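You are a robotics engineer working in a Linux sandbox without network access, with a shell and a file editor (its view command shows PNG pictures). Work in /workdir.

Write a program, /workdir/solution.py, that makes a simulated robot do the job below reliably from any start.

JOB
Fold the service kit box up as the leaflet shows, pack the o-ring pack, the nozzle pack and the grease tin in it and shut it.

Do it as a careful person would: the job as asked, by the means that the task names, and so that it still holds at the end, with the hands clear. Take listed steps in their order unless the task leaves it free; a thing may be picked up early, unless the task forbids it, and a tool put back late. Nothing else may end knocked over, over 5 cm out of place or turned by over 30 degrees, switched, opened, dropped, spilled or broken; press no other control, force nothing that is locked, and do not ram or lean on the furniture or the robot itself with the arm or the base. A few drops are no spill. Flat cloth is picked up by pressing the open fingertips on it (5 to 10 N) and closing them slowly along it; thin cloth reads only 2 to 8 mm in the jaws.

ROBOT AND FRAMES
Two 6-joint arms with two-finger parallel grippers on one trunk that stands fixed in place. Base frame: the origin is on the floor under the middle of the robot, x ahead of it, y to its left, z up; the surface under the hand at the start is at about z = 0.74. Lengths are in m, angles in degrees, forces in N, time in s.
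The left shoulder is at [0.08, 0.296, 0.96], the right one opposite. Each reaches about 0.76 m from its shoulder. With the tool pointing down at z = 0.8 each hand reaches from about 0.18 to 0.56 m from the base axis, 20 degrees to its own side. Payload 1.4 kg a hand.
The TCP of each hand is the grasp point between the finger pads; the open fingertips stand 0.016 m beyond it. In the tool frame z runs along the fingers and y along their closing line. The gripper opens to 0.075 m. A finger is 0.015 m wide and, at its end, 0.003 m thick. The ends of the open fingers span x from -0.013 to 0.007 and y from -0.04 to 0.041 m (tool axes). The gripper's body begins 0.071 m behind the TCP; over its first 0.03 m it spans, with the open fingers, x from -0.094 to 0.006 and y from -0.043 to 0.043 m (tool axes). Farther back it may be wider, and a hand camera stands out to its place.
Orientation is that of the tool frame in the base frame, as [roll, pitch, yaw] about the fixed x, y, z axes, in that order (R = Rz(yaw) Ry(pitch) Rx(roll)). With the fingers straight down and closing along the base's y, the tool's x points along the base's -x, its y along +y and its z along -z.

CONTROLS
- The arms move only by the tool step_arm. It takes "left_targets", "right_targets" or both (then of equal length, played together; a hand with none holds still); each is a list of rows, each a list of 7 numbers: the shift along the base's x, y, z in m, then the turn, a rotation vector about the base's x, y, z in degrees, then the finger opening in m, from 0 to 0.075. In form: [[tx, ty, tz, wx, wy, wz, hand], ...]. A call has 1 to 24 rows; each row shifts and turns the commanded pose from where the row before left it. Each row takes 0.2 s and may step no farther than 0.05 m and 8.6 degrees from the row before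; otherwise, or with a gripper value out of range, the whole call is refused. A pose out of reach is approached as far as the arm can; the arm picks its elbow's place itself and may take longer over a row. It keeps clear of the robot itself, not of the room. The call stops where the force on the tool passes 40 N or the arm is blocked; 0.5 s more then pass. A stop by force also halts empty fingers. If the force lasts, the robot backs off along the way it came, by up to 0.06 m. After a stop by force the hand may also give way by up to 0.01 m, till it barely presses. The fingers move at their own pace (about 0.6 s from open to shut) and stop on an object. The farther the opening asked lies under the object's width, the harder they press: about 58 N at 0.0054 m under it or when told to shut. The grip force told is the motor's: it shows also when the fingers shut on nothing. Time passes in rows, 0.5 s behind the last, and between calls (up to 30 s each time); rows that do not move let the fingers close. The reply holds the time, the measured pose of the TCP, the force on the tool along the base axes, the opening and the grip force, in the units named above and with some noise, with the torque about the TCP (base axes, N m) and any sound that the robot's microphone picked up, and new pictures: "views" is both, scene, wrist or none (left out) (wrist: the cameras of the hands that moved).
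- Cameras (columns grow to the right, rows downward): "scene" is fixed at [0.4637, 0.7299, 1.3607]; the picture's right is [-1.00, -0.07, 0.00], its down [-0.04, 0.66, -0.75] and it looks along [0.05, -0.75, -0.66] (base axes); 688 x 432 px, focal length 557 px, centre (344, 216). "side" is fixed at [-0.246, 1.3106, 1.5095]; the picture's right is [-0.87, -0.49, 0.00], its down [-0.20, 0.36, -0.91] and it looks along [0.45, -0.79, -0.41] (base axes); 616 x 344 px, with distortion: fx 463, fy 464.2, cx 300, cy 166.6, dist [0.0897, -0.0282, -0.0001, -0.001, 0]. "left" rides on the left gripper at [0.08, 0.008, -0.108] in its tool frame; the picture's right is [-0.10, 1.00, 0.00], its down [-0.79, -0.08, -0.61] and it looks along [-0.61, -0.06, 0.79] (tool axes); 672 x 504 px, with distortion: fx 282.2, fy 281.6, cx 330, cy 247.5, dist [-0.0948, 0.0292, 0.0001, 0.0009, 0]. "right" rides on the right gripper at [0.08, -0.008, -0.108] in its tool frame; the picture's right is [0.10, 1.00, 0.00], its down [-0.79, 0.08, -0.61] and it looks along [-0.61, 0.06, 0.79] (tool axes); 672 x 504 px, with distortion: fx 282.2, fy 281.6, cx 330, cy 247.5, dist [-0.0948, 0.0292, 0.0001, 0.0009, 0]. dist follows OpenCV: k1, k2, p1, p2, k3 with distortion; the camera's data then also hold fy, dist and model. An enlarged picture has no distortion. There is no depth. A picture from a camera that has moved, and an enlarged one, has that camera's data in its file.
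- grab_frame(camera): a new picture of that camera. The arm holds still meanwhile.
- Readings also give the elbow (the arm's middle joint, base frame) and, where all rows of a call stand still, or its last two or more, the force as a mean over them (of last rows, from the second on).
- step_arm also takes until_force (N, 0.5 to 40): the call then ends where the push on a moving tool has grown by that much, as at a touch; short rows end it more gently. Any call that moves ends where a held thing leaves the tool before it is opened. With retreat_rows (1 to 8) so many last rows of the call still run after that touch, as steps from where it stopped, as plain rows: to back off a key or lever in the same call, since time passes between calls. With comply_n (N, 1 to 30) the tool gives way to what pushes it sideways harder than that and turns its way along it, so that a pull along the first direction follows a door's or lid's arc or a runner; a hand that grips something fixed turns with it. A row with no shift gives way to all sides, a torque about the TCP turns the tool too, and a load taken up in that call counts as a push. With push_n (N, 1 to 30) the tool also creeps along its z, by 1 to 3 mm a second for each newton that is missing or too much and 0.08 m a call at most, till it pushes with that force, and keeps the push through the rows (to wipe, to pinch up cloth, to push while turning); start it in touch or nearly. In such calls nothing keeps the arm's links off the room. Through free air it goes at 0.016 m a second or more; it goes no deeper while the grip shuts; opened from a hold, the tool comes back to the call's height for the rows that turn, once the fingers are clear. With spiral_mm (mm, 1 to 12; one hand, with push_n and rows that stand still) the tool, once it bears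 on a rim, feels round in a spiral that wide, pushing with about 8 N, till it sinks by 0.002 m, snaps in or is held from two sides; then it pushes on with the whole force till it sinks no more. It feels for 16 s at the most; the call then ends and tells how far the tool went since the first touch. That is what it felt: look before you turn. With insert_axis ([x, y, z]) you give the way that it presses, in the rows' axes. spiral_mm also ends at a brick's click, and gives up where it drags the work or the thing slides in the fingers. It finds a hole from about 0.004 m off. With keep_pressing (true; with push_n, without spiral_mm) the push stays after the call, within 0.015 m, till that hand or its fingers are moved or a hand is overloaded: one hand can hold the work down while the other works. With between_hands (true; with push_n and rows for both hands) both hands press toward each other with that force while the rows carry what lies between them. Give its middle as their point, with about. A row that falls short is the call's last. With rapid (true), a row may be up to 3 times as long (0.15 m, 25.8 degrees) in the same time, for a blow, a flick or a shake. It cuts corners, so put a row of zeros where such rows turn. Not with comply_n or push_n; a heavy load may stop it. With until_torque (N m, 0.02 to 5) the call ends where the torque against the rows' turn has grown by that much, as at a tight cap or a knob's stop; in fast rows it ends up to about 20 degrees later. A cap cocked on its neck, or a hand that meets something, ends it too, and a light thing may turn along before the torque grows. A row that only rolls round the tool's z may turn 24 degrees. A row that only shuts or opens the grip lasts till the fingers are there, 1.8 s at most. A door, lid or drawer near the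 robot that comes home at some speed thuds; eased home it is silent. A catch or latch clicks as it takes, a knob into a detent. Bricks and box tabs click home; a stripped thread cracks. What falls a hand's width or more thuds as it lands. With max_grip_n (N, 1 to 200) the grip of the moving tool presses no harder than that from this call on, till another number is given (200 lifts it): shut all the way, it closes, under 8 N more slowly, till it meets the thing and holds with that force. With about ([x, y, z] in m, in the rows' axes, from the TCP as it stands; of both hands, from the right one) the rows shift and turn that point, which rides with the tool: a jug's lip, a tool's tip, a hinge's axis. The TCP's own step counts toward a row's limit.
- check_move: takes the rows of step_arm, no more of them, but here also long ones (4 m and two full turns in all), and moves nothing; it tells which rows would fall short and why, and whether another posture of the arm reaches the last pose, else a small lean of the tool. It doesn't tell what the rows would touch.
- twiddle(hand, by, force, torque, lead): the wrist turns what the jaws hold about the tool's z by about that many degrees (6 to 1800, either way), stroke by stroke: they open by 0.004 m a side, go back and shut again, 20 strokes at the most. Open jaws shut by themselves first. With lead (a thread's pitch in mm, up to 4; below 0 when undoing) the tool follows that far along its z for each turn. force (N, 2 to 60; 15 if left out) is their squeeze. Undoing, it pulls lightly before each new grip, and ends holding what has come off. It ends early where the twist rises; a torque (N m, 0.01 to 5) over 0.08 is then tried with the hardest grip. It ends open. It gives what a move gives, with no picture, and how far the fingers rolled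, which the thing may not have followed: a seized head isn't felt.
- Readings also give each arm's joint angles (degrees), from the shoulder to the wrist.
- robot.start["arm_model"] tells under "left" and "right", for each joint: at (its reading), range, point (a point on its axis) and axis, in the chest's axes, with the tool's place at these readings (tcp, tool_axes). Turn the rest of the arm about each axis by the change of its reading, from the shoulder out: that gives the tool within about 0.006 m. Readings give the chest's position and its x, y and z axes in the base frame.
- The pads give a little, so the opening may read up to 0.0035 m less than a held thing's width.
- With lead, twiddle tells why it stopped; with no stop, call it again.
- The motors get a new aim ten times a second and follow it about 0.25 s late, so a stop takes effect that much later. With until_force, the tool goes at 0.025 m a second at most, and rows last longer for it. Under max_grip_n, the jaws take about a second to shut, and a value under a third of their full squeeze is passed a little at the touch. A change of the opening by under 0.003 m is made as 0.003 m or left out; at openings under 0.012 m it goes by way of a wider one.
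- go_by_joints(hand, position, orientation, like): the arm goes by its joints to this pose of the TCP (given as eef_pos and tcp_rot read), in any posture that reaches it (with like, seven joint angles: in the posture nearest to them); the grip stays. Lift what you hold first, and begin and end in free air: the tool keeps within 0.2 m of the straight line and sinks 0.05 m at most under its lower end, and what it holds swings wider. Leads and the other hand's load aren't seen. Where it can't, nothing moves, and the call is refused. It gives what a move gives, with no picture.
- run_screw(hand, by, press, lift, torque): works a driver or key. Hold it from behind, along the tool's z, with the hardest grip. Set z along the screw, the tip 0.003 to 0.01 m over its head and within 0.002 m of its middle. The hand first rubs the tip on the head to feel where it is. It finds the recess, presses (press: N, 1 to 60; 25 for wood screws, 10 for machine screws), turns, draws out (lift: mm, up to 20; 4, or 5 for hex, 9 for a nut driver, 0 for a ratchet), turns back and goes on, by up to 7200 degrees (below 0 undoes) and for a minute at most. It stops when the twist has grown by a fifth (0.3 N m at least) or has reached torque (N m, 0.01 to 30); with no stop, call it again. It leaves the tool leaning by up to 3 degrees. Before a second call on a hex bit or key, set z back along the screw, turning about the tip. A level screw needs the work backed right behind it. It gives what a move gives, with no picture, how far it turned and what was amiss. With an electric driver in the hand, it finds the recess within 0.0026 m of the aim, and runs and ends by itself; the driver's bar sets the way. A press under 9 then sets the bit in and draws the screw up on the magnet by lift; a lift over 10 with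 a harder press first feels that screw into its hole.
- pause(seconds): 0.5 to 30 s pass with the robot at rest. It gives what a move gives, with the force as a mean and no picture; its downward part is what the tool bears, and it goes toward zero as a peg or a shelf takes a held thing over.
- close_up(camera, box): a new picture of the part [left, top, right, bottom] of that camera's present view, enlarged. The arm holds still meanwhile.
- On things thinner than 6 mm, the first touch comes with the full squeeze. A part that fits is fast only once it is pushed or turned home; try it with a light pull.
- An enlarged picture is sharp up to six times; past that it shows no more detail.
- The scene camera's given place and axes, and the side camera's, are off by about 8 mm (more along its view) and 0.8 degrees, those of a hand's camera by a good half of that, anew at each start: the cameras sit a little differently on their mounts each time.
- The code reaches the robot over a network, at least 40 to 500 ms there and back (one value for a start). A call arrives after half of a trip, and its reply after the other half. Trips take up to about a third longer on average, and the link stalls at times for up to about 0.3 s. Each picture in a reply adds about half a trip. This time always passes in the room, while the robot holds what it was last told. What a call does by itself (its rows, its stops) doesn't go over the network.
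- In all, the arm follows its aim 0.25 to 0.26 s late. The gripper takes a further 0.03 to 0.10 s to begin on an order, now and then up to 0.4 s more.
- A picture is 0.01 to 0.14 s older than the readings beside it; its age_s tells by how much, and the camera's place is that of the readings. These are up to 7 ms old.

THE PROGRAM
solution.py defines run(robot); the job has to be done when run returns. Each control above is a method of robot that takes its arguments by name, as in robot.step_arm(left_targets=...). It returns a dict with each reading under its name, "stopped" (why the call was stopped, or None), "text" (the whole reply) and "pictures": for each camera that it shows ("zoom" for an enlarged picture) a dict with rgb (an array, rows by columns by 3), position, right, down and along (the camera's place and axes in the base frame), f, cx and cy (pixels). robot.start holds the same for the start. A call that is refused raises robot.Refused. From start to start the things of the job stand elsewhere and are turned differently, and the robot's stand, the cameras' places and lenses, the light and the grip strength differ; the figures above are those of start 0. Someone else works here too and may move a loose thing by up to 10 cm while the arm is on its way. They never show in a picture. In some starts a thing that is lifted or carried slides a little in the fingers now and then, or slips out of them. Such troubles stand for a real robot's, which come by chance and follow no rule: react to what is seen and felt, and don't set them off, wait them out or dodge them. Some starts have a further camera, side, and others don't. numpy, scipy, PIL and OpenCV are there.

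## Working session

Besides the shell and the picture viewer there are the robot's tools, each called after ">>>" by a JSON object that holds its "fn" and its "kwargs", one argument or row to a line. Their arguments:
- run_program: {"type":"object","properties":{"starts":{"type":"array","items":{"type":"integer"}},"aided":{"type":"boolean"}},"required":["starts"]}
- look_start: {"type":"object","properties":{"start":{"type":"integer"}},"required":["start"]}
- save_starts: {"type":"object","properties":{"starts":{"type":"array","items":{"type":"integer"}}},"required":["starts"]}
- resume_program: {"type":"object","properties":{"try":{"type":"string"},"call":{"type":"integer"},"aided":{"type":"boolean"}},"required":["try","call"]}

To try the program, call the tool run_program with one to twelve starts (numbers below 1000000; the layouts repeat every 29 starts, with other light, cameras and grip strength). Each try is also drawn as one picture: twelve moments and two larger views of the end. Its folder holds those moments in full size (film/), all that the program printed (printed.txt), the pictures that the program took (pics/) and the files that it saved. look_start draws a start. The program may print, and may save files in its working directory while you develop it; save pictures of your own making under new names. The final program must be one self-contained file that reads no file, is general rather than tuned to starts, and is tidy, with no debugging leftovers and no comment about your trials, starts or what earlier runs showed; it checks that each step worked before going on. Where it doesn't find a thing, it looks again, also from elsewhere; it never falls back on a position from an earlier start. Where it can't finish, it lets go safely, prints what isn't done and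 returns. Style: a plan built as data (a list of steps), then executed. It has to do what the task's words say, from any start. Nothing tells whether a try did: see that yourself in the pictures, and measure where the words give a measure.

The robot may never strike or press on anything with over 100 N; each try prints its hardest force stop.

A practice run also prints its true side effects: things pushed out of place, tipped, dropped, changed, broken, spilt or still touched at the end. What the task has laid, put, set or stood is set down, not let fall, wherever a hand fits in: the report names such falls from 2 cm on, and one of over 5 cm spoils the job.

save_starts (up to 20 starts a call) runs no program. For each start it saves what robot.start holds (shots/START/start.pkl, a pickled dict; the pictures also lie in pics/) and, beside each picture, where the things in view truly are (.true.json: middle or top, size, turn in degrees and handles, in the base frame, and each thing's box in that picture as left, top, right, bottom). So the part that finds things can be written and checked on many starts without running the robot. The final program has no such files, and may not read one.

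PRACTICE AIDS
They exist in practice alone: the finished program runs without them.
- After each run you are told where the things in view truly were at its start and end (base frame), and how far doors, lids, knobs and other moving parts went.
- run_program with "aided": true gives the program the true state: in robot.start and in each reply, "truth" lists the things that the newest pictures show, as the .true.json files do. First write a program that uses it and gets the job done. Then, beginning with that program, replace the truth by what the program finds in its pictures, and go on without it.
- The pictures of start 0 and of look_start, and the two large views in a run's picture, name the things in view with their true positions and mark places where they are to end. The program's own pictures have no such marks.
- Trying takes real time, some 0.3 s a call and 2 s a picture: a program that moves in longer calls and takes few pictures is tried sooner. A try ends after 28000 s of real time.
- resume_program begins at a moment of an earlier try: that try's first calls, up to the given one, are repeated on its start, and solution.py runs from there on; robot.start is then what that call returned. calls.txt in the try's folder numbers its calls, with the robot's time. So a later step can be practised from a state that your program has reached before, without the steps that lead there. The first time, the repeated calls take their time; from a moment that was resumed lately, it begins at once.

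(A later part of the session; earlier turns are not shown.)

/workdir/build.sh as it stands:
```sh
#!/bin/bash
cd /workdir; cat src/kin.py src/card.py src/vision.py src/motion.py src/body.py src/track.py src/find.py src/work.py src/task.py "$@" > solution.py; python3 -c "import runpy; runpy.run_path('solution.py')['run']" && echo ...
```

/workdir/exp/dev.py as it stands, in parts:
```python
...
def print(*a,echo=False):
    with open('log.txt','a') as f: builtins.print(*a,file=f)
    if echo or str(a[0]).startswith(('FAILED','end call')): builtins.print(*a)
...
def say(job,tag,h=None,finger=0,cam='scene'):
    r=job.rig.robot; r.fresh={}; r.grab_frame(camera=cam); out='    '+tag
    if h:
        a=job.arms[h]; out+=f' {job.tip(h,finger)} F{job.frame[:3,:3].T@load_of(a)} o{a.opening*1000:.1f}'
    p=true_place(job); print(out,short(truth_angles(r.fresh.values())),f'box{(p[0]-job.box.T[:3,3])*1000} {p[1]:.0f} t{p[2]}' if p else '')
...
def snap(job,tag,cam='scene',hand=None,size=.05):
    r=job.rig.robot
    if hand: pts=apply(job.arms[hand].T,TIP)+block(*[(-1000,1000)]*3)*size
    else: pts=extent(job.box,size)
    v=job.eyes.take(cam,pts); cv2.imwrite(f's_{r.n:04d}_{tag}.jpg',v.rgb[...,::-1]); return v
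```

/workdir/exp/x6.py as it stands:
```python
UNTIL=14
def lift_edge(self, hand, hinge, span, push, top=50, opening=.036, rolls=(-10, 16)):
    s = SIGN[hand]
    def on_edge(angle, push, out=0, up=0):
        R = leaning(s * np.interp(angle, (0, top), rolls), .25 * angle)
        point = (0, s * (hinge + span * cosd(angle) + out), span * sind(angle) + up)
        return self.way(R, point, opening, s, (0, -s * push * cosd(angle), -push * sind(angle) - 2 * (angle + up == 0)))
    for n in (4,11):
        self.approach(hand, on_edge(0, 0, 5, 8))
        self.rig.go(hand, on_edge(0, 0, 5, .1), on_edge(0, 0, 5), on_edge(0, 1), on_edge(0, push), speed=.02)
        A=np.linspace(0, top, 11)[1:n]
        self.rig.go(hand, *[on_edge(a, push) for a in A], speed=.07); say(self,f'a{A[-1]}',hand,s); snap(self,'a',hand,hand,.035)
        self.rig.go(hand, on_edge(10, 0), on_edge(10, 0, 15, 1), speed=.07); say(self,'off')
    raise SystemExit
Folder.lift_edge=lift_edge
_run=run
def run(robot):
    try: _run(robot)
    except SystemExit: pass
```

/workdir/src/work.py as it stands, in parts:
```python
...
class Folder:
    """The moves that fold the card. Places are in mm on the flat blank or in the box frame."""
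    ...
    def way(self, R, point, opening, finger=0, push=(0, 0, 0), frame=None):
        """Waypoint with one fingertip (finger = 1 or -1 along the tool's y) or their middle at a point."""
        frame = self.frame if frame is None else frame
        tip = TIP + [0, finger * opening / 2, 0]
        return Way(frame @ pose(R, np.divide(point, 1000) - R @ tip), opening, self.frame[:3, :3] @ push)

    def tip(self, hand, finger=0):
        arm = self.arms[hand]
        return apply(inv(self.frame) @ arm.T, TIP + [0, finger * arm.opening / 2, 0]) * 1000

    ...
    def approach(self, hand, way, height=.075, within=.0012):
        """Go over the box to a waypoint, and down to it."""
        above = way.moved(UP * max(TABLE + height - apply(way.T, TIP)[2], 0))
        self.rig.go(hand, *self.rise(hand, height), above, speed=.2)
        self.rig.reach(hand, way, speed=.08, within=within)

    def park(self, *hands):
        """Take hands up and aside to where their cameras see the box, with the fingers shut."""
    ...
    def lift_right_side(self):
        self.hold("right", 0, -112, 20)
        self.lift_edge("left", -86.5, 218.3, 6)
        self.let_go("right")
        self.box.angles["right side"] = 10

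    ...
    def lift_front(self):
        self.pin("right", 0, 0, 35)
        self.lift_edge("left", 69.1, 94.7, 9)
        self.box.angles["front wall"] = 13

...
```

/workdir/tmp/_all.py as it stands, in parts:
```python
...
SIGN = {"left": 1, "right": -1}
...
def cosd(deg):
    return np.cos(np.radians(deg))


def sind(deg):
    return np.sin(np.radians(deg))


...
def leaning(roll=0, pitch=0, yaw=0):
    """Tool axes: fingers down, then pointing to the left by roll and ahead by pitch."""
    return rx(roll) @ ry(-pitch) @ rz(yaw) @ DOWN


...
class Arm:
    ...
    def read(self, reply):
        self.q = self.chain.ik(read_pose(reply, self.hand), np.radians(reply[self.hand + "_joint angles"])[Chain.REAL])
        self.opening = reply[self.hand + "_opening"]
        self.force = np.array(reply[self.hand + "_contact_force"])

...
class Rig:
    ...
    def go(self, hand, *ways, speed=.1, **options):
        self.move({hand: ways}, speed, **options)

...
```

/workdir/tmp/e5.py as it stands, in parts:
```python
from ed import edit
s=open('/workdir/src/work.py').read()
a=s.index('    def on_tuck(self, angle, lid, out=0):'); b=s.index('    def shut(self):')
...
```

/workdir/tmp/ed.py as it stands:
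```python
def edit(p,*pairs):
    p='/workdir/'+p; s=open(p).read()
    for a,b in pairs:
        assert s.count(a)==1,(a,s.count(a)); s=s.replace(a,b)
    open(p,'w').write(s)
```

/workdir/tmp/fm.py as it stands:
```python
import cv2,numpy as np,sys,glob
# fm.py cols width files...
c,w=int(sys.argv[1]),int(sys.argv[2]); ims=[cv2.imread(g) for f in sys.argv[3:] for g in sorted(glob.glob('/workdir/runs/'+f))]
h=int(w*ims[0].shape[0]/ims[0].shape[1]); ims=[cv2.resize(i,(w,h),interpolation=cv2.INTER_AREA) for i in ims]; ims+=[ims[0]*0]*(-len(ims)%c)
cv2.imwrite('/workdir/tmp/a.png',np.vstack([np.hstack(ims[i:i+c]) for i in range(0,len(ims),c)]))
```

>>> {"fn": "resume_program", "kwargs": {
  "try": "068_start17",
  "call": 401,
  "aided": true
}}

```text
start 17: the program ran to its end; ended at 821 s after 25 calls; force stops 0; side effects: kit mailer is still touched; picture: runs/071_start17/film.png
truly, at the start (base frame, m): service kit box middle [0.289, 0.004, 0.741], turned -76.0 degrees; o-ring pack middle [0.425, 0.3, 0.749], turned -10.0 degrees; service kit box inside top [0.29, 0.004, 0.743], turned -76.0 degrees; nozzle pack middle [0.481, -0.155, 0.749], turned 37.0 degrees; grease tin middle [0.331, -0.24, 0.749], turned -154.0 degrees; service kit box left back ear middle [0.352, 0.131, 0.741], turned to 0.0 degrees (shut 90.0, open 0.0); service kit box left side middle [0.263, 0.11, 0.741], turned to 0.0 degrees (shut 90.0, open 0.0); service kit box right side middle [0.314, -0.102, 0.741], turned to 0.0 degrees (shut 90.0, open 0.0); service kit box back wall middle [0.378, 0.025, 0.741], turned to -0.0 degrees (shut 90.0, open 0.0); service kit box left lid wing middle [0.441, 0.142, 0.741], turned to 0.0 degrees (shut 90.0, open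 0.0); service kit box right back ear middle [0.403, -0.081, 0.741], turned to 0.0 degrees (shut 90.0, open 0.0); service kit box left front ear middle [0.171, 0.088, 0.741], turned to -0.0 degrees (shut 90.0, open 0.0); service kit box right front ear middle [0.223, -0.124, 0.741], turned to -0.0 degrees (shut 90.0, open 0.0); service kit box lid middle [0.462, 0.046, 0.741], turned to -0.0 degrees (shut 90.0, open 0.0); service kit box front wall middle [0.199, -0.018, 0.741], turned to -0.0 degrees (shut 90.0, open 0.0); service kit box wall top middle [0.174, -0.024, 0.741], turned to -0.0 degrees (shut 90.0, open 0.0)
truly, at the end (base frame, m): service kit box middle [0.377, 0.049, 0.741], turned -179.0 degrees; o-ring pack middle [0.517, 0.262, 0.749], turned 1.0 degrees; service kit box inside top [0.377, 0.048, 0.743], turned -179.0 degrees; nozzle pack middle [0.526, -0.263, 0.749], turned 0.0 degrees; grease tin middle [0.438, -0.305, 0.749], turned -154.0 degrees; service kit box inner wall middle [0.375, 0.19, 0.759], turned to 1.3 degrees (shut 90.0, open 0.0); service kit box wall top middle [0.375, 0.166, 0.752], turned to 1.3 degrees (shut 90.0, open 0.0); service kit box front wall middle [0.376, 0.141, 0.746], turned to 12.6 degrees (shut 90.0, open 0.0); service kit box back wall middle [0.377, -0.042, 0.741], turned to 0.1 degrees (shut 90.0, open 0.0); service kit box right back ear middle [0.313, -0.016, 0.767], turned to 91.8 degrees (shut 90.0, open 0.0); service kit box left back ear middle [0.441, -0.016, 0.767], turned to 90.3 degrees (shut 90.0, open 0.0); service kit box right side middle [0.287, 0.048, 0.764], turned to 83.2 degrees (shut 90.0, open 0.0); service kit box left side middle [0.466, 0.05, 0.764], turned to 83.4 degrees (shut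 90.0, open 0.0); service kit box right front ear middle [0.315, 0.117, 0.767], turned to 84.2 degrees (shut 90.0, open 0.0); service kit box left front ear middle [0.437, 0.121, 0.767], turned to 79.1 degrees (shut 90.0, open 0.0); service kit box lid middle [0.378, -0.129, 0.742], turned to -0.0 degrees (shut 90.0, open 0.0)
truly, parts that move: service kit box left back ear turns from 90 (shut) to 0 (open) degrees: 0 at the start, 0 to 90.3 on the way, 90.3 at the end; service kit box left side turns from 90 (shut) to 0 (open) degrees: 0 at the start, 0 to 83.5 on the way, 83.4 at the end; service kit box right side turns from 90 (shut) to 0 (open) degrees: 0 at the start, 0 to 83.2 on the way, 83.2 at the end; service kit box back wall turns from 90 (shut) to 0 (open) degrees: -0 at the start, -0 to 0.1 on the way, 0.1 at the end; service kit box left lid wing turns from 90 (shut) to 0 (open) degrees: 0 at the start, 0 to 0 on the way, 0 at the end; service kit box right back ear turns from 90 (shut) to 0 (open) degrees: 0 at the start, 0 to 91.8 on the way, 91.8 at the end; service kit box left front ear turns from 90 (shut) to 0 (open) degrees: -0 at the start, -0 to 79.1 on the way, 79.1 at the end; service kit box right front ear turns from 90 (shut) to 0 (open) degrees: -0 at the start, -0 to 84.2 on the way, 84.2 at the end
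resumed 070_start17/ck_13.pkl
```

```bash
cd /workdir/tmp; cat > ll.sh <<'E'
#!/bin/bash
r=$(ls -d /workdir/runs/* | tail -1); [ -n "$1" ] && r=/workdir/runs/$1
sed 's/[LR][FB]E=[0-9]* *//g; s/[LR]S=[0-9]* *//g; s/ !.*//; s/ cpu[0-9.]*//; s/   */ /g; s/ t0$//' $r/log.txt | grep -v '^cost\|^resumed' | cut -c1-${2:-200}
E
chmod +x ll.sh; ./ll.sh
```

```text
[13] lift the front wall call 401 real0
 a15.0 [ -1.3 157.9 22.9] F[ 0.2 -8. -1.3] o36.5 IW=6 WT=7 FW=8 box[-3.4 7.3 1. ] 1
 off box[-3.4 7.3 1. ] 1
 a50.0 [ -2.5 131.2 64.5] F[-0.1 -6.5 -2.1] o36.5 IW=13 WT=15 FW=32 box[-3.4 6.3 1. ] 1
 off FW=13 box[-3.4 6.3 1. ] 1
```

```bash
cd /workdir; ls runs/068_start17 | grep -v 'ck_\|look_'; cat runs/068_start17/printed.txt | cut -c1-300; ls runs/068_start17/film; sed -n 419,456p runs/068_start17/calls.txt | awk '{printf "%s %s %s; ",$1,$2,substr($4,1,4)}'; cd tmp; python3 fm.py 2 640 '068_start17/film/1[01]_*'
```

```text
calls.txt
film
film.png
log.txt
pics
printed.txt
solution.py
FAILED lift the front wall cannot lift the front wall
00_0s.png
01_33s.png
02_63s.png
03_99s.png
04_142s.png
05_201s.png
06_279s.png
07_387s.png
08_577s.png
09_683s.png
10_803s.png
11_913s.png
419 828.8 step; 420 830.6 step; 421 831.6 step; 422 834.2 step; 423 836.7 step; 424 838.5 step; 425 839.5 step; 426 840.5 step; 427 841.5 step; 428 844.0 step; 429 847.0 step; 430 855.6 paus; 431 859.2 step; 432 863.7 step; 433 863.8 clos; 434 864.0 clos; 435 864.2 clos; 436 869.0 step; 437 870.9 step; 438 871.9 step; 439 872.9 step; 440 873.9 step; 441 874.9 step; 442 877.8 step; 443 880.4 step; 444 882.2 step; 445 883.2 step; 446 884.3 step; 447 885.3 step; 448 886.3 step; 449 888.9 step; 450 892.0 step; 451 900.6 paus; 452 904.4 step; 453 908.9 step; 454 909.0 clos; 455 909.2 clos; 456 909.4 clos; 
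```

View /workdir/tmp/a.png

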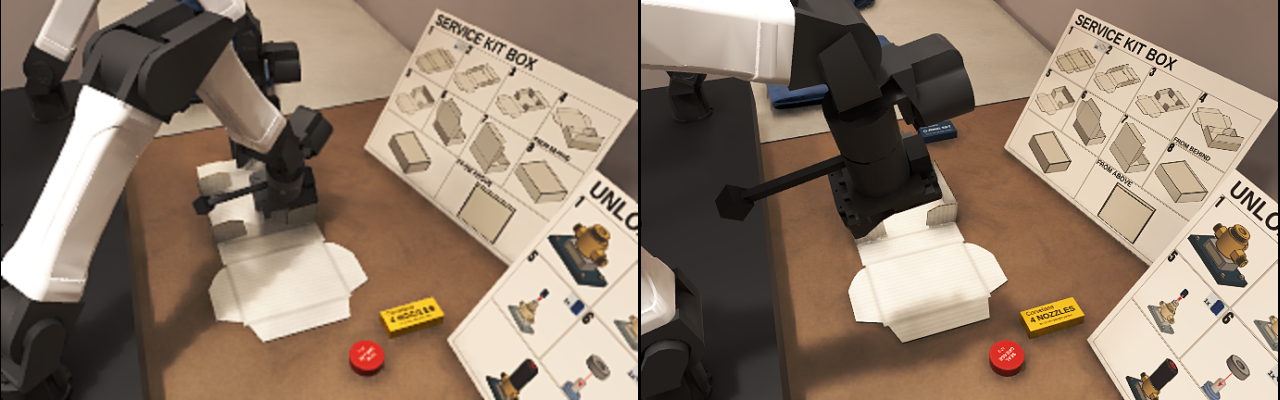

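```bash
cd /workdir; sed -i "s/    for n in (4,11):/    for n in (11,):/" exp/x6.py; ./build.sh exp/dev.py exp/x6.py; diff <(sed -n '/def lift_edge/,/def flap_frame/p' runs/068_start17/solution.py) <(sed -n '/def lift_edge/,/def flap_frame/p' src/work.py)
```

```text
built
```

>>> {"fn": "resume_program", "kwargs": {
  "try": "068_start17",
  "call": 401,
  "aided": true
}}

```text
start 17: the program ran to its end; ended at 807 s after 13 calls; force stops 0; side effects: kit mailer is still touched; picture: runs/072_start17/film.png
truly, at the start (base frame, m): service kit box middle [0.289, 0.004, 0.741], turned -76.0 degrees; o-ring pack middle [0.425, 0.3, 0.749], turned -10.0 degrees; service kit box inside top [0.29, 0.004, 0.743], turned -76.0 degrees; nozzle pack middle [0.481, -0.155, 0.749], turned 37.0 degrees; grease tin middle [0.331, -0.24, 0.749], turned -154.0 degrees; service kit box left back ear middle [0.352, 0.131, 0.741], turned to 0.0 degrees (shut 90.0, open 0.0); service kit box left side middle [0.263, 0.11, 0.741], turned to 0.0 degrees (shut 90.0, open 0.0); service kit box right side middle [0.314, -0.102, 0.741], turned to 0.0 degrees (shut 90.0, open 0.0); service kit box back wall middle [0.378, 0.025, 0.741], turned to -0.0 degrees (shut 90.0, open 0.0); service kit box left lid wing middle [0.441, 0.142, 0.741], turned to 0.0 degrees (shut 90.0, open 0.0); service kit box right back ear middle [0.403, -0.081, 0.741], turned to 0.0 degrees (shut 90.0, open 0.0); service kit box left front ear middle [0.171, 0.088, 0.741], turned to -0.0 degrees (shut 90.0, open 0.0); service kit box right front ear middle [0.223, -0.124, 0.741], turned to -0.0 degrees (shut 90.0, open 0.0); service kit box lid middle [0.462, 0.046, 0.741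], turned to -0.0 degrees (shut 90.0, open 0.0); service kit box front wall middle [0.199, -0.018, 0.741], turned to -0.0 degrees (shut 90.0, open 0.0); service kit box wall top middle [0.174, -0.024, 0.741], turned to -0.0 degrees (shut 90.0, open 0.0)
truly, at the end (base frame, m): service kit box middle [0.377, 0.05, 0.741], turned -179.0 degrees; o-ring pack middle [0.517, 0.262, 0.749], turned 1.0 degrees; service kit box inside top [0.377, 0.048, 0.743], turned -179.0 degrees; nozzle pack middle [0.526, -0.263, 0.749], turned 0.0 degrees; grease tin middle [0.438, -0.305, 0.749], turned -154.0 degrees; service kit box inner wall middle [0.375, 0.193, 0.742], turned to -0.5 degrees (shut 90.0, open 0.0); service kit box wall top middle [0.376, 0.167, 0.742], turned to -0.5 degrees (shut 90.0, open 0.0); service kit box front wall middle [0.376, 0.141, 0.742], turned to 0.8 degrees (shut 90.0, open 0.0); service kit box right back ear middle [0.313, -0.016, 0.767], turned to 91.8 degrees (shut 90.0, open 0.0); service kit box back wall middle [0.378, -0.042, 0.741], turned to 0.1 degrees (shut 90.0, open 0.0); service kit box right side middle [0.287, 0.049, 0.764], turned to 83.2 degrees (shut 90.0, open 0.0); service kit box left back ear middle [0.441, -0.015, 0.767], turned to 90.3 degrees (shut 90.0, open 0.0); service kit box left side middle [0.466, 0.05, 0.764], turned to 83.4 degrees (shut 90.0, open 0.0); service kit box right front ear middle [0.315, 0.118, 0.767], turned to 84.2 degrees (shut 90.0, open 0.0); service kit box left front ear middle [0.437, 0.121, 0.767], turned to 79.1 degrees (shut 90.0, open 0.0); service kit box lid middle [0.378, -0.129, 0.742], turned to -0.0 degrees (shut 90.0, open 0.0)
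truly, parts that move: service kit box left back ear turns from 90 (shut) to 0 (open) degrees: 0 at the start, 0 to 90.3 on the way, 90.3 at the end; service kit box left side turns from 90 (shut) to 0 (open) degrees: 0 at the start, 0 to 83.5 on the way, 83.4 at the end; service kit box right side turns from 90 (shut) to 0 (open) degrees: 0 at the start, 0 to 83.2 on the way, 83.2 at the end; service kit box back wall turns from 90 (shut) to 0 (open) degrees: -0 at the start, -0 to 0.1 on the way, 0.1 at the end; service kit box left lid wing turns from 90 (shut) to 0 (open) degrees: 0 at the start, 0 to 0 on the way, 0 at the end; service kit box right back ear turns from 90 (shut) to 0 (open) degrees: 0 at the start, 0 to 91.8 on the way, 91.8 at the end; service kit box left front ear turns from 90 (shut) to 0 (open) degrees: -0 at the start, -0 to 79.1 on the way, 79.1 at the end; service kit box right front ear turns from 90 (shut) to 0 (open) degrees: -0 at the start, -0 to 84.2 on the way, 84.2 at the end
resumed 071_start17/ck_13.pkl
```

```bash
cd /workdir/tmp; ./ll.sh; sed -n 402,419p ../runs/072_start17/calls.txt | awk '{printf "%s %s %s; ",$1,$2,substr($4,1,4)}'
```

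```text
[13] lift the front wall call 401 real0
 a50.0 [ 2.2 95.3 56.2] F[ 0.3 -0.1 0.8] o35.7 box[-3.4 7.3 1. ] 1
 off box[-3.4 7.3 1. ] 1
402 787.0 step; 403 788.9 step; 404 789.9 step; 405 792.5 step; 406 795.1 step; 407 796.9 step; 408 798.0 step; 409 800.4 step; 410 803.4 step; 411 803.5 grab; 412 803.7 clos; 413 806.6 step; 414 806.7 grab; 
```

```bash
cd /workdir; cat > exp/x6.py <<'E'
UNTIL=14
def lift_edge(self, hand, hinge, span, push, top=50, opening=.036, rolls=(-10, 16)):
    s = SIGN[hand]
    def on_edge(angle, push, out=0, up=0):
        R = leaning(s * np.interp(angle, (0, top), rolls), pitch * angle)
        point = (0, s * (hinge + span * cosd(angle) + out), span * sind(angle) + up)
        return self.way(R, point, opening, s, (0, -s * push * cosd(angle), -push * sind(angle) - 2 * (angle + up == 0)))
    for push in (9,6,4):
      for name,rolls,pitch,speed in (('now',(-10,16),.25,.07),('slow',(-10,16),.25,.025),('c-10',(-10,-10),0,.07),('c-28',(-28,-28),0,.07),('c0',(-5,-5),0,.07),('out',(-5,50),0,.07),('in',(-5,-60),0,.07)):
        self.approach(hand, on_edge(0, 0, 5, 8),within=.002)
        self.rig.go(hand, on_edge(0, 0, 5, .1), on_edge(0, 0, 5), on_edge(0, 1), on_edge(0, push), speed=.02)
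        A=np.linspace(0, 25, 6)[1:]
        self.rig.go(hand, *[on_edge(a, push) for a in A], speed=speed); say(self,f'{name} {push}',hand,s)
        self.rig.go(hand, on_edge(15, .6*push), on_edge(10, 0), on_edge(10, 0, 15, 1), speed=.07)
    say(self,'off')
    raise SystemExit
Folder.lift_edge=lift_edge
_run=run
def run(robot):
    try: _run(robot)
    except SystemExit: pass
E
./build.sh exp/dev.py exp/x6.py
```

```text
built
```

>>> {"fn": "resume_program", "kwargs": {
  "try": "068_start17",
  "call": 401,
  "aided": true
}}

```text
start 17: the program ran to its end; ended at 1054 s after 160 calls; force stops 0; side effects: kit mailer is still touched; picture: runs/073_start17/film.png
truly, at the start (base frame, m): service kit box middle [0.289, 0.004, 0.741], turned -76.0 degrees; o-ring pack middle [0.425, 0.3, 0.749], turned -10.0 degrees; service kit box inside top [0.29, 0.004, 0.743], turned -76.0 degrees; nozzle pack middle [0.481, -0.155, 0.749], turned 37.0 degrees; grease tin middle [0.331, -0.24, 0.749], turned -154.0 degrees; service kit box left back ear middle [0.352, 0.131, 0.741], turned to 0.0 degrees (shut 90.0, open 0.0); service kit box left side middle [0.263, 0.11, 0.741], turned to 0.0 degrees (shut 90.0, open 0.0); service kit box right side middle [0.314, -0.102, 0.741], turned to 0.0 degrees (shut 90.0, open 0.0); service kit box back wall middle [0.378, 0.025, 0.741], turned to -0.0 degrees (shut 90.0, open 0.0); service kit box left lid wing middle [0.441, 0.142, 0.741], turned to 0.0 degrees (shut 90.0, open 0.0); service kit box right back ear middle [0.403, -0.081, 0.741], turned to 0.0 degrees (shut 90.0, open 0.0); service kit box left front ear middle [0.171, 0.088, 0.741], turned to -0.0 degrees (shut 90.0, open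 0.0); service kit box right front ear middle [0.223, -0.124, 0.741], turned to -0.0 degrees (shut 90.0, open 0.0); service kit box lid middle [0.462, 0.046, 0.741], turned to -0.0 degrees (shut 90.0, open 0.0); service kit box front wall middle [0.199, -0.018, 0.741], turned to -0.0 degrees (shut 90.0, open 0.0); service kit box wall top middle [0.174, -0.024, 0.741], turned to -0.0 degrees (shut 90.0, open 0.0)
truly, at the end (base frame, m): service kit box middle [0.375, 0.048, 0.741], turned -180.0 degrees; o-ring pack middle [0.517, 0.262, 0.749], turned 1.0 degrees; service kit box inside top [0.375, 0.046, 0.743], turned -180.0 degrees; nozzle pack middle [0.526, -0.263, 0.749], turned 0.0 degrees; grease tin middle [0.438, -0.305, 0.749], turned -154.0 degrees; service kit box inner wall middle [0.374, 0.19, 0.754], turned to 1.3 degrees (shut 90.0, open 0.0); service kit box wall top middle [0.375, 0.165, 0.749], turned to 1.3 degrees (shut 90.0, open 0.0); service kit box front wall middle [0.375, 0.139, 0.745], turned to 8.9 degrees (shut 90.0, open 0.0); service kit box right back ear middle [0.312, -0.018, 0.767], turned to 91.6 degrees (shut 90.0, open 0.0); service kit box back wall middle [0.376, -0.044, 0.741], turned to 0.1 degrees (shut 90.0, open 0.0); service kit box right side middle [0.286, 0.047, 0.764], turned to 83.0 degrees (shut 90.0, open 0.0); service kit box left back ear middle [0.44, -0.018, 0.767], turned to 90.1 degrees (shut 90.0, open 0.0); service kit box left side middle [0.465, 0.048, 0.764], turned to 83.2 degrees (shut 90.0, open 0.0); service kit box right front ear middle [0.314, 0.116, 0.767], turned to 84.2 degrees (shut 90.0, open 0.0); service kit box left front ear middle [0.436, 0.119, 0.767], turned to 79.2 degrees (shut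 90.0, open 0.0); service kit box lid middle [0.377, -0.131, 0.742], turned to -0.1 degrees (shut 90.0, open 0.0)
truly, parts that move: service kit box left back ear turns from 90 (shut) to 0 (open) degrees: 0 at the start, 0 to 90.3 on the way, 90.1 at the end; service kit box left side turns from 90 (shut) to 0 (open) degrees: 0 at the start, 0 to 83.5 on the way, 83.2 at the end; service kit box right side turns from 90 (shut) to 0 (open) degrees: 0 at the start, 0 to 83.2 on the way, 83 at the end; service kit box back wall turns from 90 (shut) to 0 (open) degrees: -0 at the start, -0 to 0.1 on the way, 0.1 at the end; service kit box left lid wing turns from 90 (shut) to 0 (open) degrees: 0 at the start, 0 to 0 on the way, 0 at the end; service kit box right back ear turns from 90 (shut) to 0 (open) degrees: 0 at the start, 0 to 91.8 on the way, 91.6 at the end; service kit box left front ear turns from 90 (shut) to 0 (open) degrees: -0 at the start, -0 to 79.2 on the way, 79.2 at the end; service kit box right front ear turns from 90 (shut) to 0 (open) degrees: -0 at the start, -0 to 84.2 on the way, 84.2 at the end
resumed 072_start17/ck_13.pkl
```

```bash
cd /workdir/tmp; ./ll.sh | sed 's/box.*//'
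```

```text
[13] lift the front wall call 401 real0
 now 9 [ -0.8 151.8 37. ] F[ 0.2 -7.4 -1.8] o36.5 IW=10 WT=11 FW=13 
 slow 9 [ -1.3 151.3 36.7] F[ 0.1 -7.3 -2. ] o36.5 IW=10 WT=12 FW=13 
 c-10 9 [ -1.2 152. 36.9] F[ 0.3 -7.1 -1.7] o36.5 IW=10 WT=12 FW=13 
 c-28 9 [ -2.4 152.5 37.7] F[-0. -7. -2.6] o36.3 IW=10 WT=11 FW=13 
 c0 9 [ -2.4 151.6 37.2] F[ 0.1 -7.1 -2.5] o36.5 IW=10 WT=11 FW=13 
 out 9 [ -2.3 151.9 33.1] F[ 0.1 -7.6 -1.5] o36.5 IW=9 WT=10 FW=11 
 in 9 [ -4.6 150.9 33.3] F[ 0.1 -5.3 0.2] o36.3 IW=8 WT=9 FW=14 
 now 6 [ -1.7 150.7 38.5] F[ 0.2 -4.5 -1.8] o36.3 IW=9 WT=10 FW=16 
 slow 6 [ -1.9 150.7 37.3] F[ 0. -4.3 -1.6] o36.3 IW=8 WT=10 FW=16 
 c-10 6 [ -1.3 149. 38.2] F[-0.1 -3.9 -1.7] o36.3 IW=8 WT=10 FW=19 
 c-28 6 [ -1.5 143.3 39. ] F[-0.3 -1.5 -0.3] o35.9 IW=6 WT=8 FW=24 
 c0 6 [ -0.7 151.1 38.6] F[ 0.2 -4.5 -1.5] o36.3 IW=6 WT=7 FW=19 
 out 6 [ -0.1 152.2 35.9] F[ 0.2 -5.1 -1. ] o36.3 IW=5 WT=6 FW=18 
 in 6 [ -2.6 150.5 37.1] F[-0.1 -3.3 -0.4] o35.9 IW=5 WT=6 FW=19 
 now 4 [ 0.6 148.6 38.4] F[-0. -2.3 -0.9] o35.9 IW=6 WT=7 FW=23 
 slow 4 [ 1.1 148.9 38. ] F[ 0.1 -2.4 -0.2] o35.9 IW=6 WT=7 FW=22 
 c-10 4 [ 0.3 148. 38.4] F[-0.2 -1.9 -0.7] o35.9 IW=6 WT=7 FW=23 
 c-28 4 [ -1.2 146.3 41. ] F[ 0.1 -1.1 -0.8] o35.9 IW=6 WT=7 FW=24 
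 c0 4 [ 0.5 152.2 38.6] F[-0.6 -2.9 -1.8] o36.1 IW=5 WT=5 FW=20 
 out 4 [ -0.1 153.2 36.4] F[ 0.1 -3.5 -0.2] o36.1 IW=4 WT=5 FW=18 
 in 4 [ -1.4 153.3 37. ] F[-0. -2.4 0.1] o35.9 IW=4 WT=5 FW=19 
 off FW=9 
```

```bash
cd /workdir; cat > exp/x6.py <<'E'
UNTIL=14
VAR=[((9,9),(-10,16),.25,.07,35),((9,5),(-10,16),.25,.07,50),((5,5),(-10,-10),0,.05,50)]
def lift_edge(self, hand, hinge, span, push, top=50, opening=.036, rolls=(-10, 16)):
    s = SIGN[hand]
    def on_edge(angle, push, out=0, up=0):
        R = leaning(s * np.interp(angle, (0, top), rolls), pitch * angle)
        point = (0, s * (hinge + span * cosd(angle) + out), span * sind(angle) + up)
        return self.way(R, point, opening, s, (0, -s * push * cosd(angle), -push * sind(angle) - 2 * (angle + up == 0)))
    for push,rolls,pitch,speed,end in VAR:
        self.park(hand)
        self.approach(hand, on_edge(0, 0, 5, 8))
        self.rig.go(hand, on_edge(0, 0, 5, .1), on_edge(0, 0, 5), on_edge(0, 1), on_edge(0, push[0]), speed=.02); print(self.tip(hand,s))
        A=np.arange(5,end+1,5)
        self.rig.go(hand, *[on_edge(a, np.interp(a,(5,20),push)) for a in A], speed=speed); say(self,f'{push} {rolls} {end}',hand,s); snap(self,'a',hand,hand,.035)
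        ok=np.hypot(*(self.tip(hand,s)[1:]-(hinge,0)))>span-14
        self.rig.go(hand, *[on_edge(a, .6 * push[1]) for a in np.linspace(end, 15, 8)[1:]], on_edge(10, 0), on_edge(10, 0, 15, 1), speed=.07)
        if ok: break
    say(self,'off')
    raise SystemExit
Folder.lift_edge=lift_edge
_run=run
def run(robot):
    try: _run(robot)
    except SystemExit: pass
E
./build.sh exp/dev.py exp/x6.py
```

```text
built
```

>>> {"fn": "resume_program", "kwargs": {
  "try": "068_start17",
  "call": 401,
  "aided": true
}}

```text
start 17: the program ran to its end; ended at 845 s after 34 calls; force stops 0; side effects: kit mailer is still touched; picture: runs/074_start17/film.png
truly, at the start (base frame, m): service kit box middle [0.289, 0.004, 0.741], turned -76.0 degrees; o-ring pack middle [0.425, 0.3, 0.749], turned -10.0 degrees; service kit box inside top [0.29, 0.004, 0.743], turned -76.0 degrees; nozzle pack middle [0.481, -0.155, 0.749], turned 37.0 degrees; grease tin middle [0.331, -0.24, 0.749], turned -154.0 degrees; service kit box left back ear middle [0.352, 0.131, 0.741], turned to 0.0 degrees (shut 90.0, open 0.0); service kit box left side middle [0.263, 0.11, 0.741], turned to 0.0 degrees (shut 90.0, open 0.0); service kit box right side middle [0.314, -0.102, 0.741], turned to 0.0 degrees (shut 90.0, open 0.0); service kit box back wall middle [0.378, 0.025, 0.741], turned to -0.0 degrees (shut 90.0, open 0.0); service kit box left lid wing middle [0.441, 0.142, 0.741], turned to 0.0 degrees (shut 90.0, open 0.0); service kit box right back ear middle [0.403, -0.081, 0.741], turned to 0.0 degrees (shut 90.0, open 0.0); service kit box left front ear middle [0.171, 0.088, 0.741], turned to -0.0 degrees (shut 90.0, open 0.0); service kit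 box right front ear middle [0.223, -0.124, 0.741], turned to -0.0 degrees (shut 90.0, open 0.0); service kit box lid middle [0.462, 0.046, 0.741], turned to -0.0 degrees (shut 90.0, open 0.0); service kit box front wall middle [0.199, -0.018, 0.741], turned to -0.0 degrees (shut 90.0, open 0.0); service kit box wall top middle [0.174, -0.024, 0.741], turned to -0.0 degrees (shut 90.0, open 0.0)
truly, at the end (base frame, m): service kit box middle [0.377, 0.05, 0.741], turned -179.0 degrees; o-ring pack middle [0.517, 0.262, 0.749], turned 1.0 degrees; service kit box inside top [0.377, 0.048, 0.743], turned -179.0 degrees; nozzle pack middle [0.526, -0.263, 0.749], turned 0.0 degrees; grease tin middle [0.438, -0.305, 0.749], turned -154.0 degrees; service kit box inner wall middle [0.375, 0.193, 0.742], turned to 0.3 degrees (shut 90.0, open 0.0); service kit box wall top middle [0.375, 0.167, 0.742], turned to 0.2 degrees (shut 90.0, open 0.0); service kit box front wall middle [0.376, 0.141, 0.742], turned to 0.1 degrees (shut 90.0, open 0.0); service kit box right back ear middle [0.313, -0.016, 0.767], turned to 91.8 degrees (shut 90.0, open 0.0); service kit box back wall middle [0.377, -0.042, 0.741], turned to 0.1 degrees (shut 90.0, open 0.0); service kit box right side middle [0.287, 0.049, 0.764], turned to 83.2 degrees (shut 90.0, open 0.0); service kit box left back ear middle [0.441, -0.015, 0.767], turned to 90.2 degrees (shut 90.0, open 0.0); service kit box left side middle [0.466, 0.05, 0.764], turned to 83.3 degrees (shut 90.0, open 0.0); service kit box right front ear middle [0.315, 0.118, 0.767], turned to 84.2 degrees (shut 90.0, open 0.0); service kit box left front ear middle [0.437, 0.121, 0.767], turned to 79.1 degrees (shut 90.0, open 0.0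); service kit box lid middle [0.378, -0.129, 0.742], turned to -0.1 degrees (shut 90.0, open 0.0)
truly, parts that move: service kit box left back ear turns from 90 (shut) to 0 (open) degrees: 0 at the start, 0 to 90.3 on the way, 90.2 at the end; service kit box left side turns from 90 (shut) to 0 (open) degrees: 0 at the start, 0 to 83.5 on the way, 83.3 at the end; service kit box right side turns from 90 (shut) to 0 (open) degrees: 0 at the start, 0 to 83.2 on the way, 83.2 at the end; service kit box back wall turns from 90 (shut) to 0 (open) degrees: -0 at the start, -0 to 0.1 on the way, 0.1 at the end; service kit box left lid wing turns from 90 (shut) to 0 (open) degrees: 0 at the start, 0 to 0 on the way, 0 at the end; service kit box right back ear turns from 90 (shut) to 0 (open) degrees: 0 at the start, 0 to 91.8 on the way, 91.8 at the end; service kit box left front ear turns from 90 (shut) to 0 (open) degrees: -0 at the start, -0 to 79.1 on the way, 79.1 at the end; service kit box right front ear turns from 90 (shut) to 0 (open) degrees: -0 at the start, -0 to 84.2 on the way, 84.2 at the end
resumed 073_start17/ck_13.pkl
```

```bash
cd /workdir/tmp; ./ll.sh | sed 's/box.*//'
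```

```text
[13] lift the front wall call 401 real0
[ -1.5 161.4 1. ]
 (9, 9) (-10, 16) 35 [ 0.9 113.5 48.3] F[ 0.7 -1.2 -1.9] o35.7 
[ -0.9 160.9 0.9]
 (9, 5) (-10, 16) 50 [ 2.6 110.9 62.8] F[ 0.1 -0.3 1. ] o36.1 
[ -1.6 162.1 1.2]
 (5, 5) (-10, -10) 50 [ 1.3 118.7 68.8] F[-0. -0.3 -1. ] o35.9 
 off 
```

```bash
cd /workdir; python3 - <<'E'
s=open('exp/x6.py').read()
s=s.replace("VAR=[((9,9),(-10,16),.25,.07,35),((9,5),(-10,16),.25,.07,50),((5,5),(-10,-10),0,.05,50)]","VAR=[((9,9),(-10,16),.25,.07,e) for e in (10,15,20,25,30,35)]")
s=s.replace("        if ok: break\n","")
s=s.replace("print(self.tip(hand,s))","print(self.tip(hand,s),np.degrees(self.arms[hand].q),self.arms[hand].side)")
s=s.replace("np.linspace(end, 15, 8)[1:]","np.linspace(end, min(end,15), 4)[1:]")
open('exp/x6.py','w').write(s)
E
./build.sh exp/dev.py exp/x6.py
```

```text
built
```

>>> {"fn": "resume_program", "kwargs": {
  "try": "068_start17",
  "call": 401,
  "aided": true
}}

```text
start 17: the program ran to its end; ended at 894 s after 67 calls; force stops 0; side effects: kit mailer is still touched; picture: runs/075_start17/film.png
truly, at the start (base frame, m): service kit box middle [0.289, 0.004, 0.741], turned -76.0 degrees; o-ring pack middle [0.425, 0.3, 0.749], turned -10.0 degrees; service kit box inside top [0.29, 0.004, 0.743], turned -76.0 degrees; nozzle pack middle [0.481, -0.155, 0.749], turned 37.0 degrees; grease tin middle [0.331, -0.24, 0.749], turned -154.0 degrees; service kit box left back ear middle [0.352, 0.131, 0.741], turned to 0.0 degrees (shut 90.0, open 0.0); service kit box left side middle [0.263, 0.11, 0.741], turned to 0.0 degrees (shut 90.0, open 0.0); service kit box right side middle [0.314, -0.102, 0.741], turned to 0.0 degrees (shut 90.0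, open 0.0); service kit box back wall middle [0.378, 0.025, 0.741], turned to -0.0 degrees (shut 90.0, open 0.0); service kit box left lid wing middle [0.441, 0.142, 0.741], turned to 0.0 degrees (shut 90.0, open 0.0); service kit box right back ear middle [0.403, -0.081, 0.741], turned to 0.0 degrees (shut 90.0, open 0.0); service kit box left front ear middle [0.171, 0.088, 0.741], turned to -0.0 degrees (shut 90.0, open 0.0); service kit box right front ear middle [0.223, -0.124, 0.741], turned to -0.0 degrees (shut 90.0, open 0.0); service kit box lid middle [0.462, 0.046, 0.741], turned to -0.0 degrees (shut 90.0, open 0.0); service kit box front wall middle [0.199, -0.018, 0.741], turned to -0.0 degrees (shut 90.0, open 0.0); service kit box wall top middle [0.174, -0.024, 0.741], turned to -0.0 degrees (shut 90.0, open 0.0)
truly, at the end (base frame, m): service kit box middle [0.376, 0.048, 0.741], turned -180.0 degrees; o-ring pack middle [0.517, 0.262, 0.749], turned 1.0 degrees; service kit box inside top [0.376, 0.047, 0.743], turned -180.0 degrees; nozzle pack middle [0.526, -0.263, 0.749], turned 0.0 degrees; grease tin middle [0.438, -0.305, 0.749], turned -154.0 degrees; service kit box inner wall middle [0.375, 0.19, 0.754], turned to 1.3 degrees (shut 90.0, open 0.0); service kit box wall top middle [0.375, 0.165, 0.749], turned to 1.3 degrees (shut 90.0, open 0.0); service kit box front wall middle [0.376, 0.14, 0.745], turned to 8.8 degrees (shut 90.0, open 0.0); service kit box right back ear middle [0.313, -0.017, 0.767], turned to 91.8 degrees (shut 90.0, open 0.0); service kit box back wall middle [0.377, -0.043, 0.741], turned to 0.1 degrees (shut 90.0, open 0.0); service kit box right side middle [0.287, 0.048, 0.764], turned to 83.1 degrees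 (shut 90.0, open 0.0); service kit box left back ear middle [0.44, -0.017, 0.767], turned to 90.2 degrees (shut 90.0, open 0.0); service kit box left side middle [0.465, 0.049, 0.764], turned to 83.3 degrees (shut 90.0, open 0.0); service kit box right front ear middle [0.315, 0.117, 0.767], turned to 84.2 degrees (shut 90.0, open 0.0); service kit box left front ear middle [0.437, 0.12, 0.767], turned to 79.1 degrees (shut 90.0, open 0.0); service kit box lid middle [0.377, -0.13, 0.742], turned to -0.1 degrees (shut 90.0, open 0.0)
truly, parts that move: service kit box left back ear turns from 90 (shut) to 0 (open) degrees: 0 at the start, 0 to 90.3 on the way, 90.2 at the end; service kit box left side turns from 90 (shut) to 0 (open) degrees: 0 at the start, 0 to 83.5 on the way, 83.3 at the end; service kit box right side turns from 90 (shut) to 0 (open) degrees: 0 at the start, 0 to 83.2 on the way, 83.1 at the end; service kit box back wall turns from 90 (shut) to 0 (open) degrees: -0 at the start, -0 to 0.1 on the way, 0.1 at the end; service kit box left lid wing turns from 90 (shut) to 0 (open) degrees: 0 at the start, 0 to 0 on the way, 0 at the end; service kit box right back ear turns from 90 (shut) to 0 (open) degrees: 0 at the start, 0 to 91.8 on the way, 91.8 at the end; service kit box left front ear turns from 90 (shut) to 0 (open) degrees: -0 at the start, -0 to 79.1 on the way, 79.1 at the end; service kit box right front ear turns from 90 (shut) to 0 (open) degrees: -0 at the start, -0 to 84.2 on the way, 84.2 at the end
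resumed 074_start17/ck_13.pkl
```

```bash
cd /workdir/tmp; ./ll.sh | sed 's/box.*//'; python3 fm.py 3 420 '075_start17/s_*.jpg'
```

```text
[13] lift the front wall call 401 real0
[ -0.6 161.1 1.3] [ 11.5 39.3 106.7 34.6 79.5 13.7] [ 1. 1. -1. -1. -1. 1.]
 (9, 9) (-10, 16) 10 [ -0.3 159.5 16. ] F[ 0.2 -8.2 -0.9] o36.5 IW=4 WT=4 FW=6 
[ -0.7 160.7 1. ] [ 11.6 39.4 106.5 34.7 79.6 13.8] [ 1. 1. -1. -1. -1. 1.]
 (9, 9) (-10, 16) 15 [ -0.7 157.6 22.4] F[ 0.2 -7.9 -0.7] o36.7 IW=6 WT=7 FW=8 
[ -0.7 160.8 1.1] [ 11.5 39.2 106.9 34.3 79.3 13.8] [ 1. 1. -1. -1. -1. 1.]
 (9, 9) (-10, 16) 20 [ -0.6 154.3 30.8] F[ 0.2 -7.5 -1.8] o36.7 IW=8 WT=10 FW=11 
[ -2.7 160.3 1.2] [ 11.6 39.3 106.7 34.9 79.4 13.8] [ 1. 1. -1. -1. -1. 1.]
 (9, 9) (-10, 16) 25 [ -2.5 151.1 36.2] F[ 0.4 -7.2 -1.3] o36.7 IW=10 WT=12 FW=13 
[ -1.3 160.1 1.1] [ 11.5 39.4 106.6 34.7 79.2 13.8] [ 1. 1. -1. -1. -1. 1.]
 (9, 9) (-10, 16) 30 [ -1.3 146.2 44.2] F[ 0.3 -6.8 -2.5] o36.3 IW=12 WT=14 FW=16 
[ -3.2 159.1 1.1] [ 11.6 39.4 106.7 34.9 78.9 13.9] [ 1. 1. -1. -1. -1. 1.]
 (9, 9) (-10, 16) 35 [ -2.4 139.9 49.8] F[ 0.2 -5.9 -3.2] o36.5 IW=12 WT=14 FW=24 
 off FW=9 
```

```bash
cd /workdir/tmp; python3 - <<'E'
from ed import edit
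s=open('/workdir/src/work.py').read()
a=s.index('    def lift_edge('); b=s.index('    def flap_frame')
new='''    def lift_edge(self, hand, hinge, span):
        """Lift an edge on this hand's side with a fingertip, about a crease that is pinned.

        Each lift leaves the edge a little higher, so that the finger has a better hold for the next.
        """
        s = SIGN[hand]

        def on_edge(angle, push, out=0, up=0):
            R = leaning(s * (.52 * angle - 10), .25 * angle)
            point = (0, s * (hinge + span * cosd(angle) + out), span * sind(angle) + up)
            return self.way(R, point, .036, s, (0, -s * push * cosd(angle), -push * sind(angle) - 2 * (angle + up == 0)))

        for top, seconds in ((15, .5), (28, .5), (50, 8)):
            self.approach(hand, on_edge(0, 0, 5, 8), .03 if top > 15 else .075)
            self.rig.go(hand, on_edge(0, 0, 5, .1), on_edge(0, 0, 5), on_edge(0, 1), on_edge(0, 6.5), speed=.02)
            self.rig.go(hand, *[on_edge(a, 6.5) for a in np.linspace(0, top, 11)[1:]], speed=.07)
            self.wait(seconds)
            self.rig.go(hand, *[on_edge(a, 4) for a in np.linspace(top, 15, 8)], on_edge(10, 0), on_edge(10, 0, 15, 1), speed=.07)

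'''
open('/workdir/src/work.py','w').write(s[:a]+new+s[b:])
edit('src/work.py',('self.lift_edge("left", -86.5, 218.3, 6)','self.lift_edge("left", -86.5, 218.3)'),('self.lift_edge("left", 69.1, 94.7, 9)','self.lift_edge("left", 69.1, 94.7)'))
E
cat > ../exp/x6.py <<'E'
UNTIL=15
_wait=Folder.wait
def wait(s,t):
    _wait(s,t); say(s,'wait','left',1)
Folder.wait=wait
E
cd ..; ./build.sh exp/dev.py exp/x6.py
```

```text
built
```

>>> {"fn": "resume_program", "kwargs": {
  "try": "068_start17",
  "call": 401,
  "aided": true
}}

```text
start 17: the program ran to its end; ended at 927 s after 69 calls; force stops 0; side effects: none; picture: runs/076_start17/film.png
truly, at the start (base frame, m): service kit box middle [0.289, 0.004, 0.741], turned -76.0 degrees; o-ring pack middle [0.425, 0.3, 0.749], turned -10.0 degrees; service kit box inside top [0.29, 0.004, 0.743], turned -76.0 degrees; nozzle pack middle [0.481, -0.155, 0.749], turned 37.0 degrees; grease tin middle [0.331, -0.24, 0.749], turned -154.0 degrees; service kit box left back ear middle [0.352, 0.131, 0.741], turned to 0.0 degrees (shut 90.0, open 0.0); service kit box left side middle [0.263, 0.11, 0.741], turned to 0.0 degrees (shut 90.0, open 0.0); service kit box right side middle [0.314, -0.102, 0.741], turned to 0.0 degrees (shut 90.0, open 0.0); service kit box back wall middle [0.378, 0.025, 0.741], turned to -0.0 degrees (shut 90.0, open 0.0); service kit box left lid wing middle [0.441, 0.142, 0.741], turned to 0.0 degrees (shut 90.0, open 0.0); service kit box right back ear middle [0.403, -0.081, 0.741], turned to 0.0 degrees (shut 90.0, open 0.0); service kit box left front ear middle [0.171, 0.088, 0.741], turned to -0.0 degrees (shut 90.0, open 0.0); service kit box right front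 ear middle [0.223, -0.124, 0.741], turned to -0.0 degrees (shut 90.0, open 0.0); service kit box lid middle [0.462, 0.046, 0.741], turned to -0.0 degrees (shut 90.0, open 0.0); service kit box front wall middle [0.199, -0.018, 0.741], turned to -0.0 degrees (shut 90.0, open 0.0); service kit box wall top middle [0.174, -0.024, 0.741], turned to -0.0 degrees (shut 90.0, open 0.0)
truly, at the end (base frame, m): service kit box middle [0.378, 0.049, 0.742], turned -179.0 degrees; o-ring pack middle [0.517, 0.262, 0.749], turned 1.0 degrees; service kit box inside top [0.378, 0.048, 0.743], turned -179.0 degrees; nozzle pack middle [0.526, -0.263, 0.749], turned 0.0 degrees; grease tin middle [0.438, -0.305, 0.749], turned -154.0 degrees; service kit box inner wall middle [0.377, 0.169, 0.78], turned to 1.1 degrees (shut 90.0, open 0.0); service kit box right front ear middle [0.316, 0.116, 0.768], turned to 87.5 degrees (shut 90.0, open 0.0); service kit box wall top middle [0.377, 0.163, 0.755], turned to 62.2 degrees (shut 90.0, open 0.0); service kit box right lid wing middle [0.282, -0.133, 0.742], turned to 1.0 degrees (shut 90.0, open 0.0); service kit box lid flap middle [0.382, -0.211, 0.742], turned to 0.0 degrees (shut 90.0, open 0.0); service kit box front wall middle [0.377, 0.141, 0.747], turned to 13.5 degrees (shut 90.0, open 0.0); service kit box lid middle [0.381, -0.129, 0.742], turned to 0.1 degrees (shut 90.0, open 0.0); service kit box right side middle [0.289, 0.048, 0.764], turned to 82.4 degrees (shut 90.0, open 0.0); service kit box left front ear middle [0.438, 0.117, 0.767], turned to 88.3 degrees (shut 90.0, open 0.0); service kit box right back ear middle [0.315, -0.016, 0.767], turned to 91.7 degrees (shut 90.0, open 0.0); service kit box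 back wall middle [0.38, -0.042, 0.742], turned to -0.1 degrees (shut 90.0, open 0.0)
truly, parts that move: service kit box left back ear turns from 90 (shut) to 0 (open) degrees: 0 at the start, 0 to 90.3 on the way, 86.4 at the end; service kit box left side turns from 90 (shut) to 0 (open) degrees: 0 at the start, 0 to 87.9 on the way, 83.3 at the end; service kit box right side turns from 90 (shut) to 0 (open) degrees: 0 at the start, 0 to 83.2 on the way, 82.4 at the end; service kit box back wall turns from 90 (shut) to 0 (open) degrees: -0 at the start, -0.2 to 0.1 on the way, -0.1 at the end; service kit box left lid wing turns from 90 (shut) to 0 (open) degrees: 0 at the start, 0 to 0 on the way, 0 at the end; service kit box right back ear turns from 90 (shut) to 0 (open) degrees: 0 at the start, 0 to 91.8 on the way, 91.7 at the end; service kit box left front ear turns from 90 (shut) to 0 (open) degrees: -0 at the start, -0 to 88.3 on the way, 88.3 at the end; service kit box right front ear turns from 90 (shut) to 0 (open) degrees: -0 at the start, -0 to 87.6 on the way, 87.5 at the end
resumed 075_start17/ck_13.pkl
end call 469 real160
```

```bash
cd /workdir/tmp; ./ll.sh; grep '^\[17\]\|^\[15\]' ../runs/068_start1[03]/log.txt
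```

```text
[13] lift the front wall call 401 real0
 wait [ -2. 158.7 22.5] F[ 0.3 -5.7 -0.3] o36.3 IW=5 WT=6 FW=8 box[-3.4 7.3 1. ] 1
 wait [ -0.7 150.6 40.7] F[ 0.2 -5.3 -0.4] o36.3 IW=10 WT=11 FW=16 box[-3.4 7.3 1. ] 1
 wait [ 1. 127.2 67.1] F[-0.3 -4.1 -1.7] o36.3 IW=10 WT=11 FW=41 box[-4.4 6.3 1. ] 1
 look436 t851 trust0.95 box[379.4 41.7] -90.4 FW=15 || off[-3.4 7.3] 1.0 true: 
[14] bend the front wall's top call 436 real68
 wait [ -1. 113.1 7.4] F[ 0.4 0.1 -5. ] o2.3 IW=5 WT=106 FW=4 box[-1.4 6.3 2. ] 1
 look469 t923 trust0.91 box[381.8 41.9] -90.2 FW=14 WT=62 || off[-3.8 7.1] 0.8 true:
end call 469 real160
../runs/068_start10/log.txt:[15] lock the front wall call 440 real1063
../runs/068_start10/log.txt:[17] fold the right wing call 552 real1293
../runs/068_start13/log.txt:[15] lock the front wall call 379 real964
```

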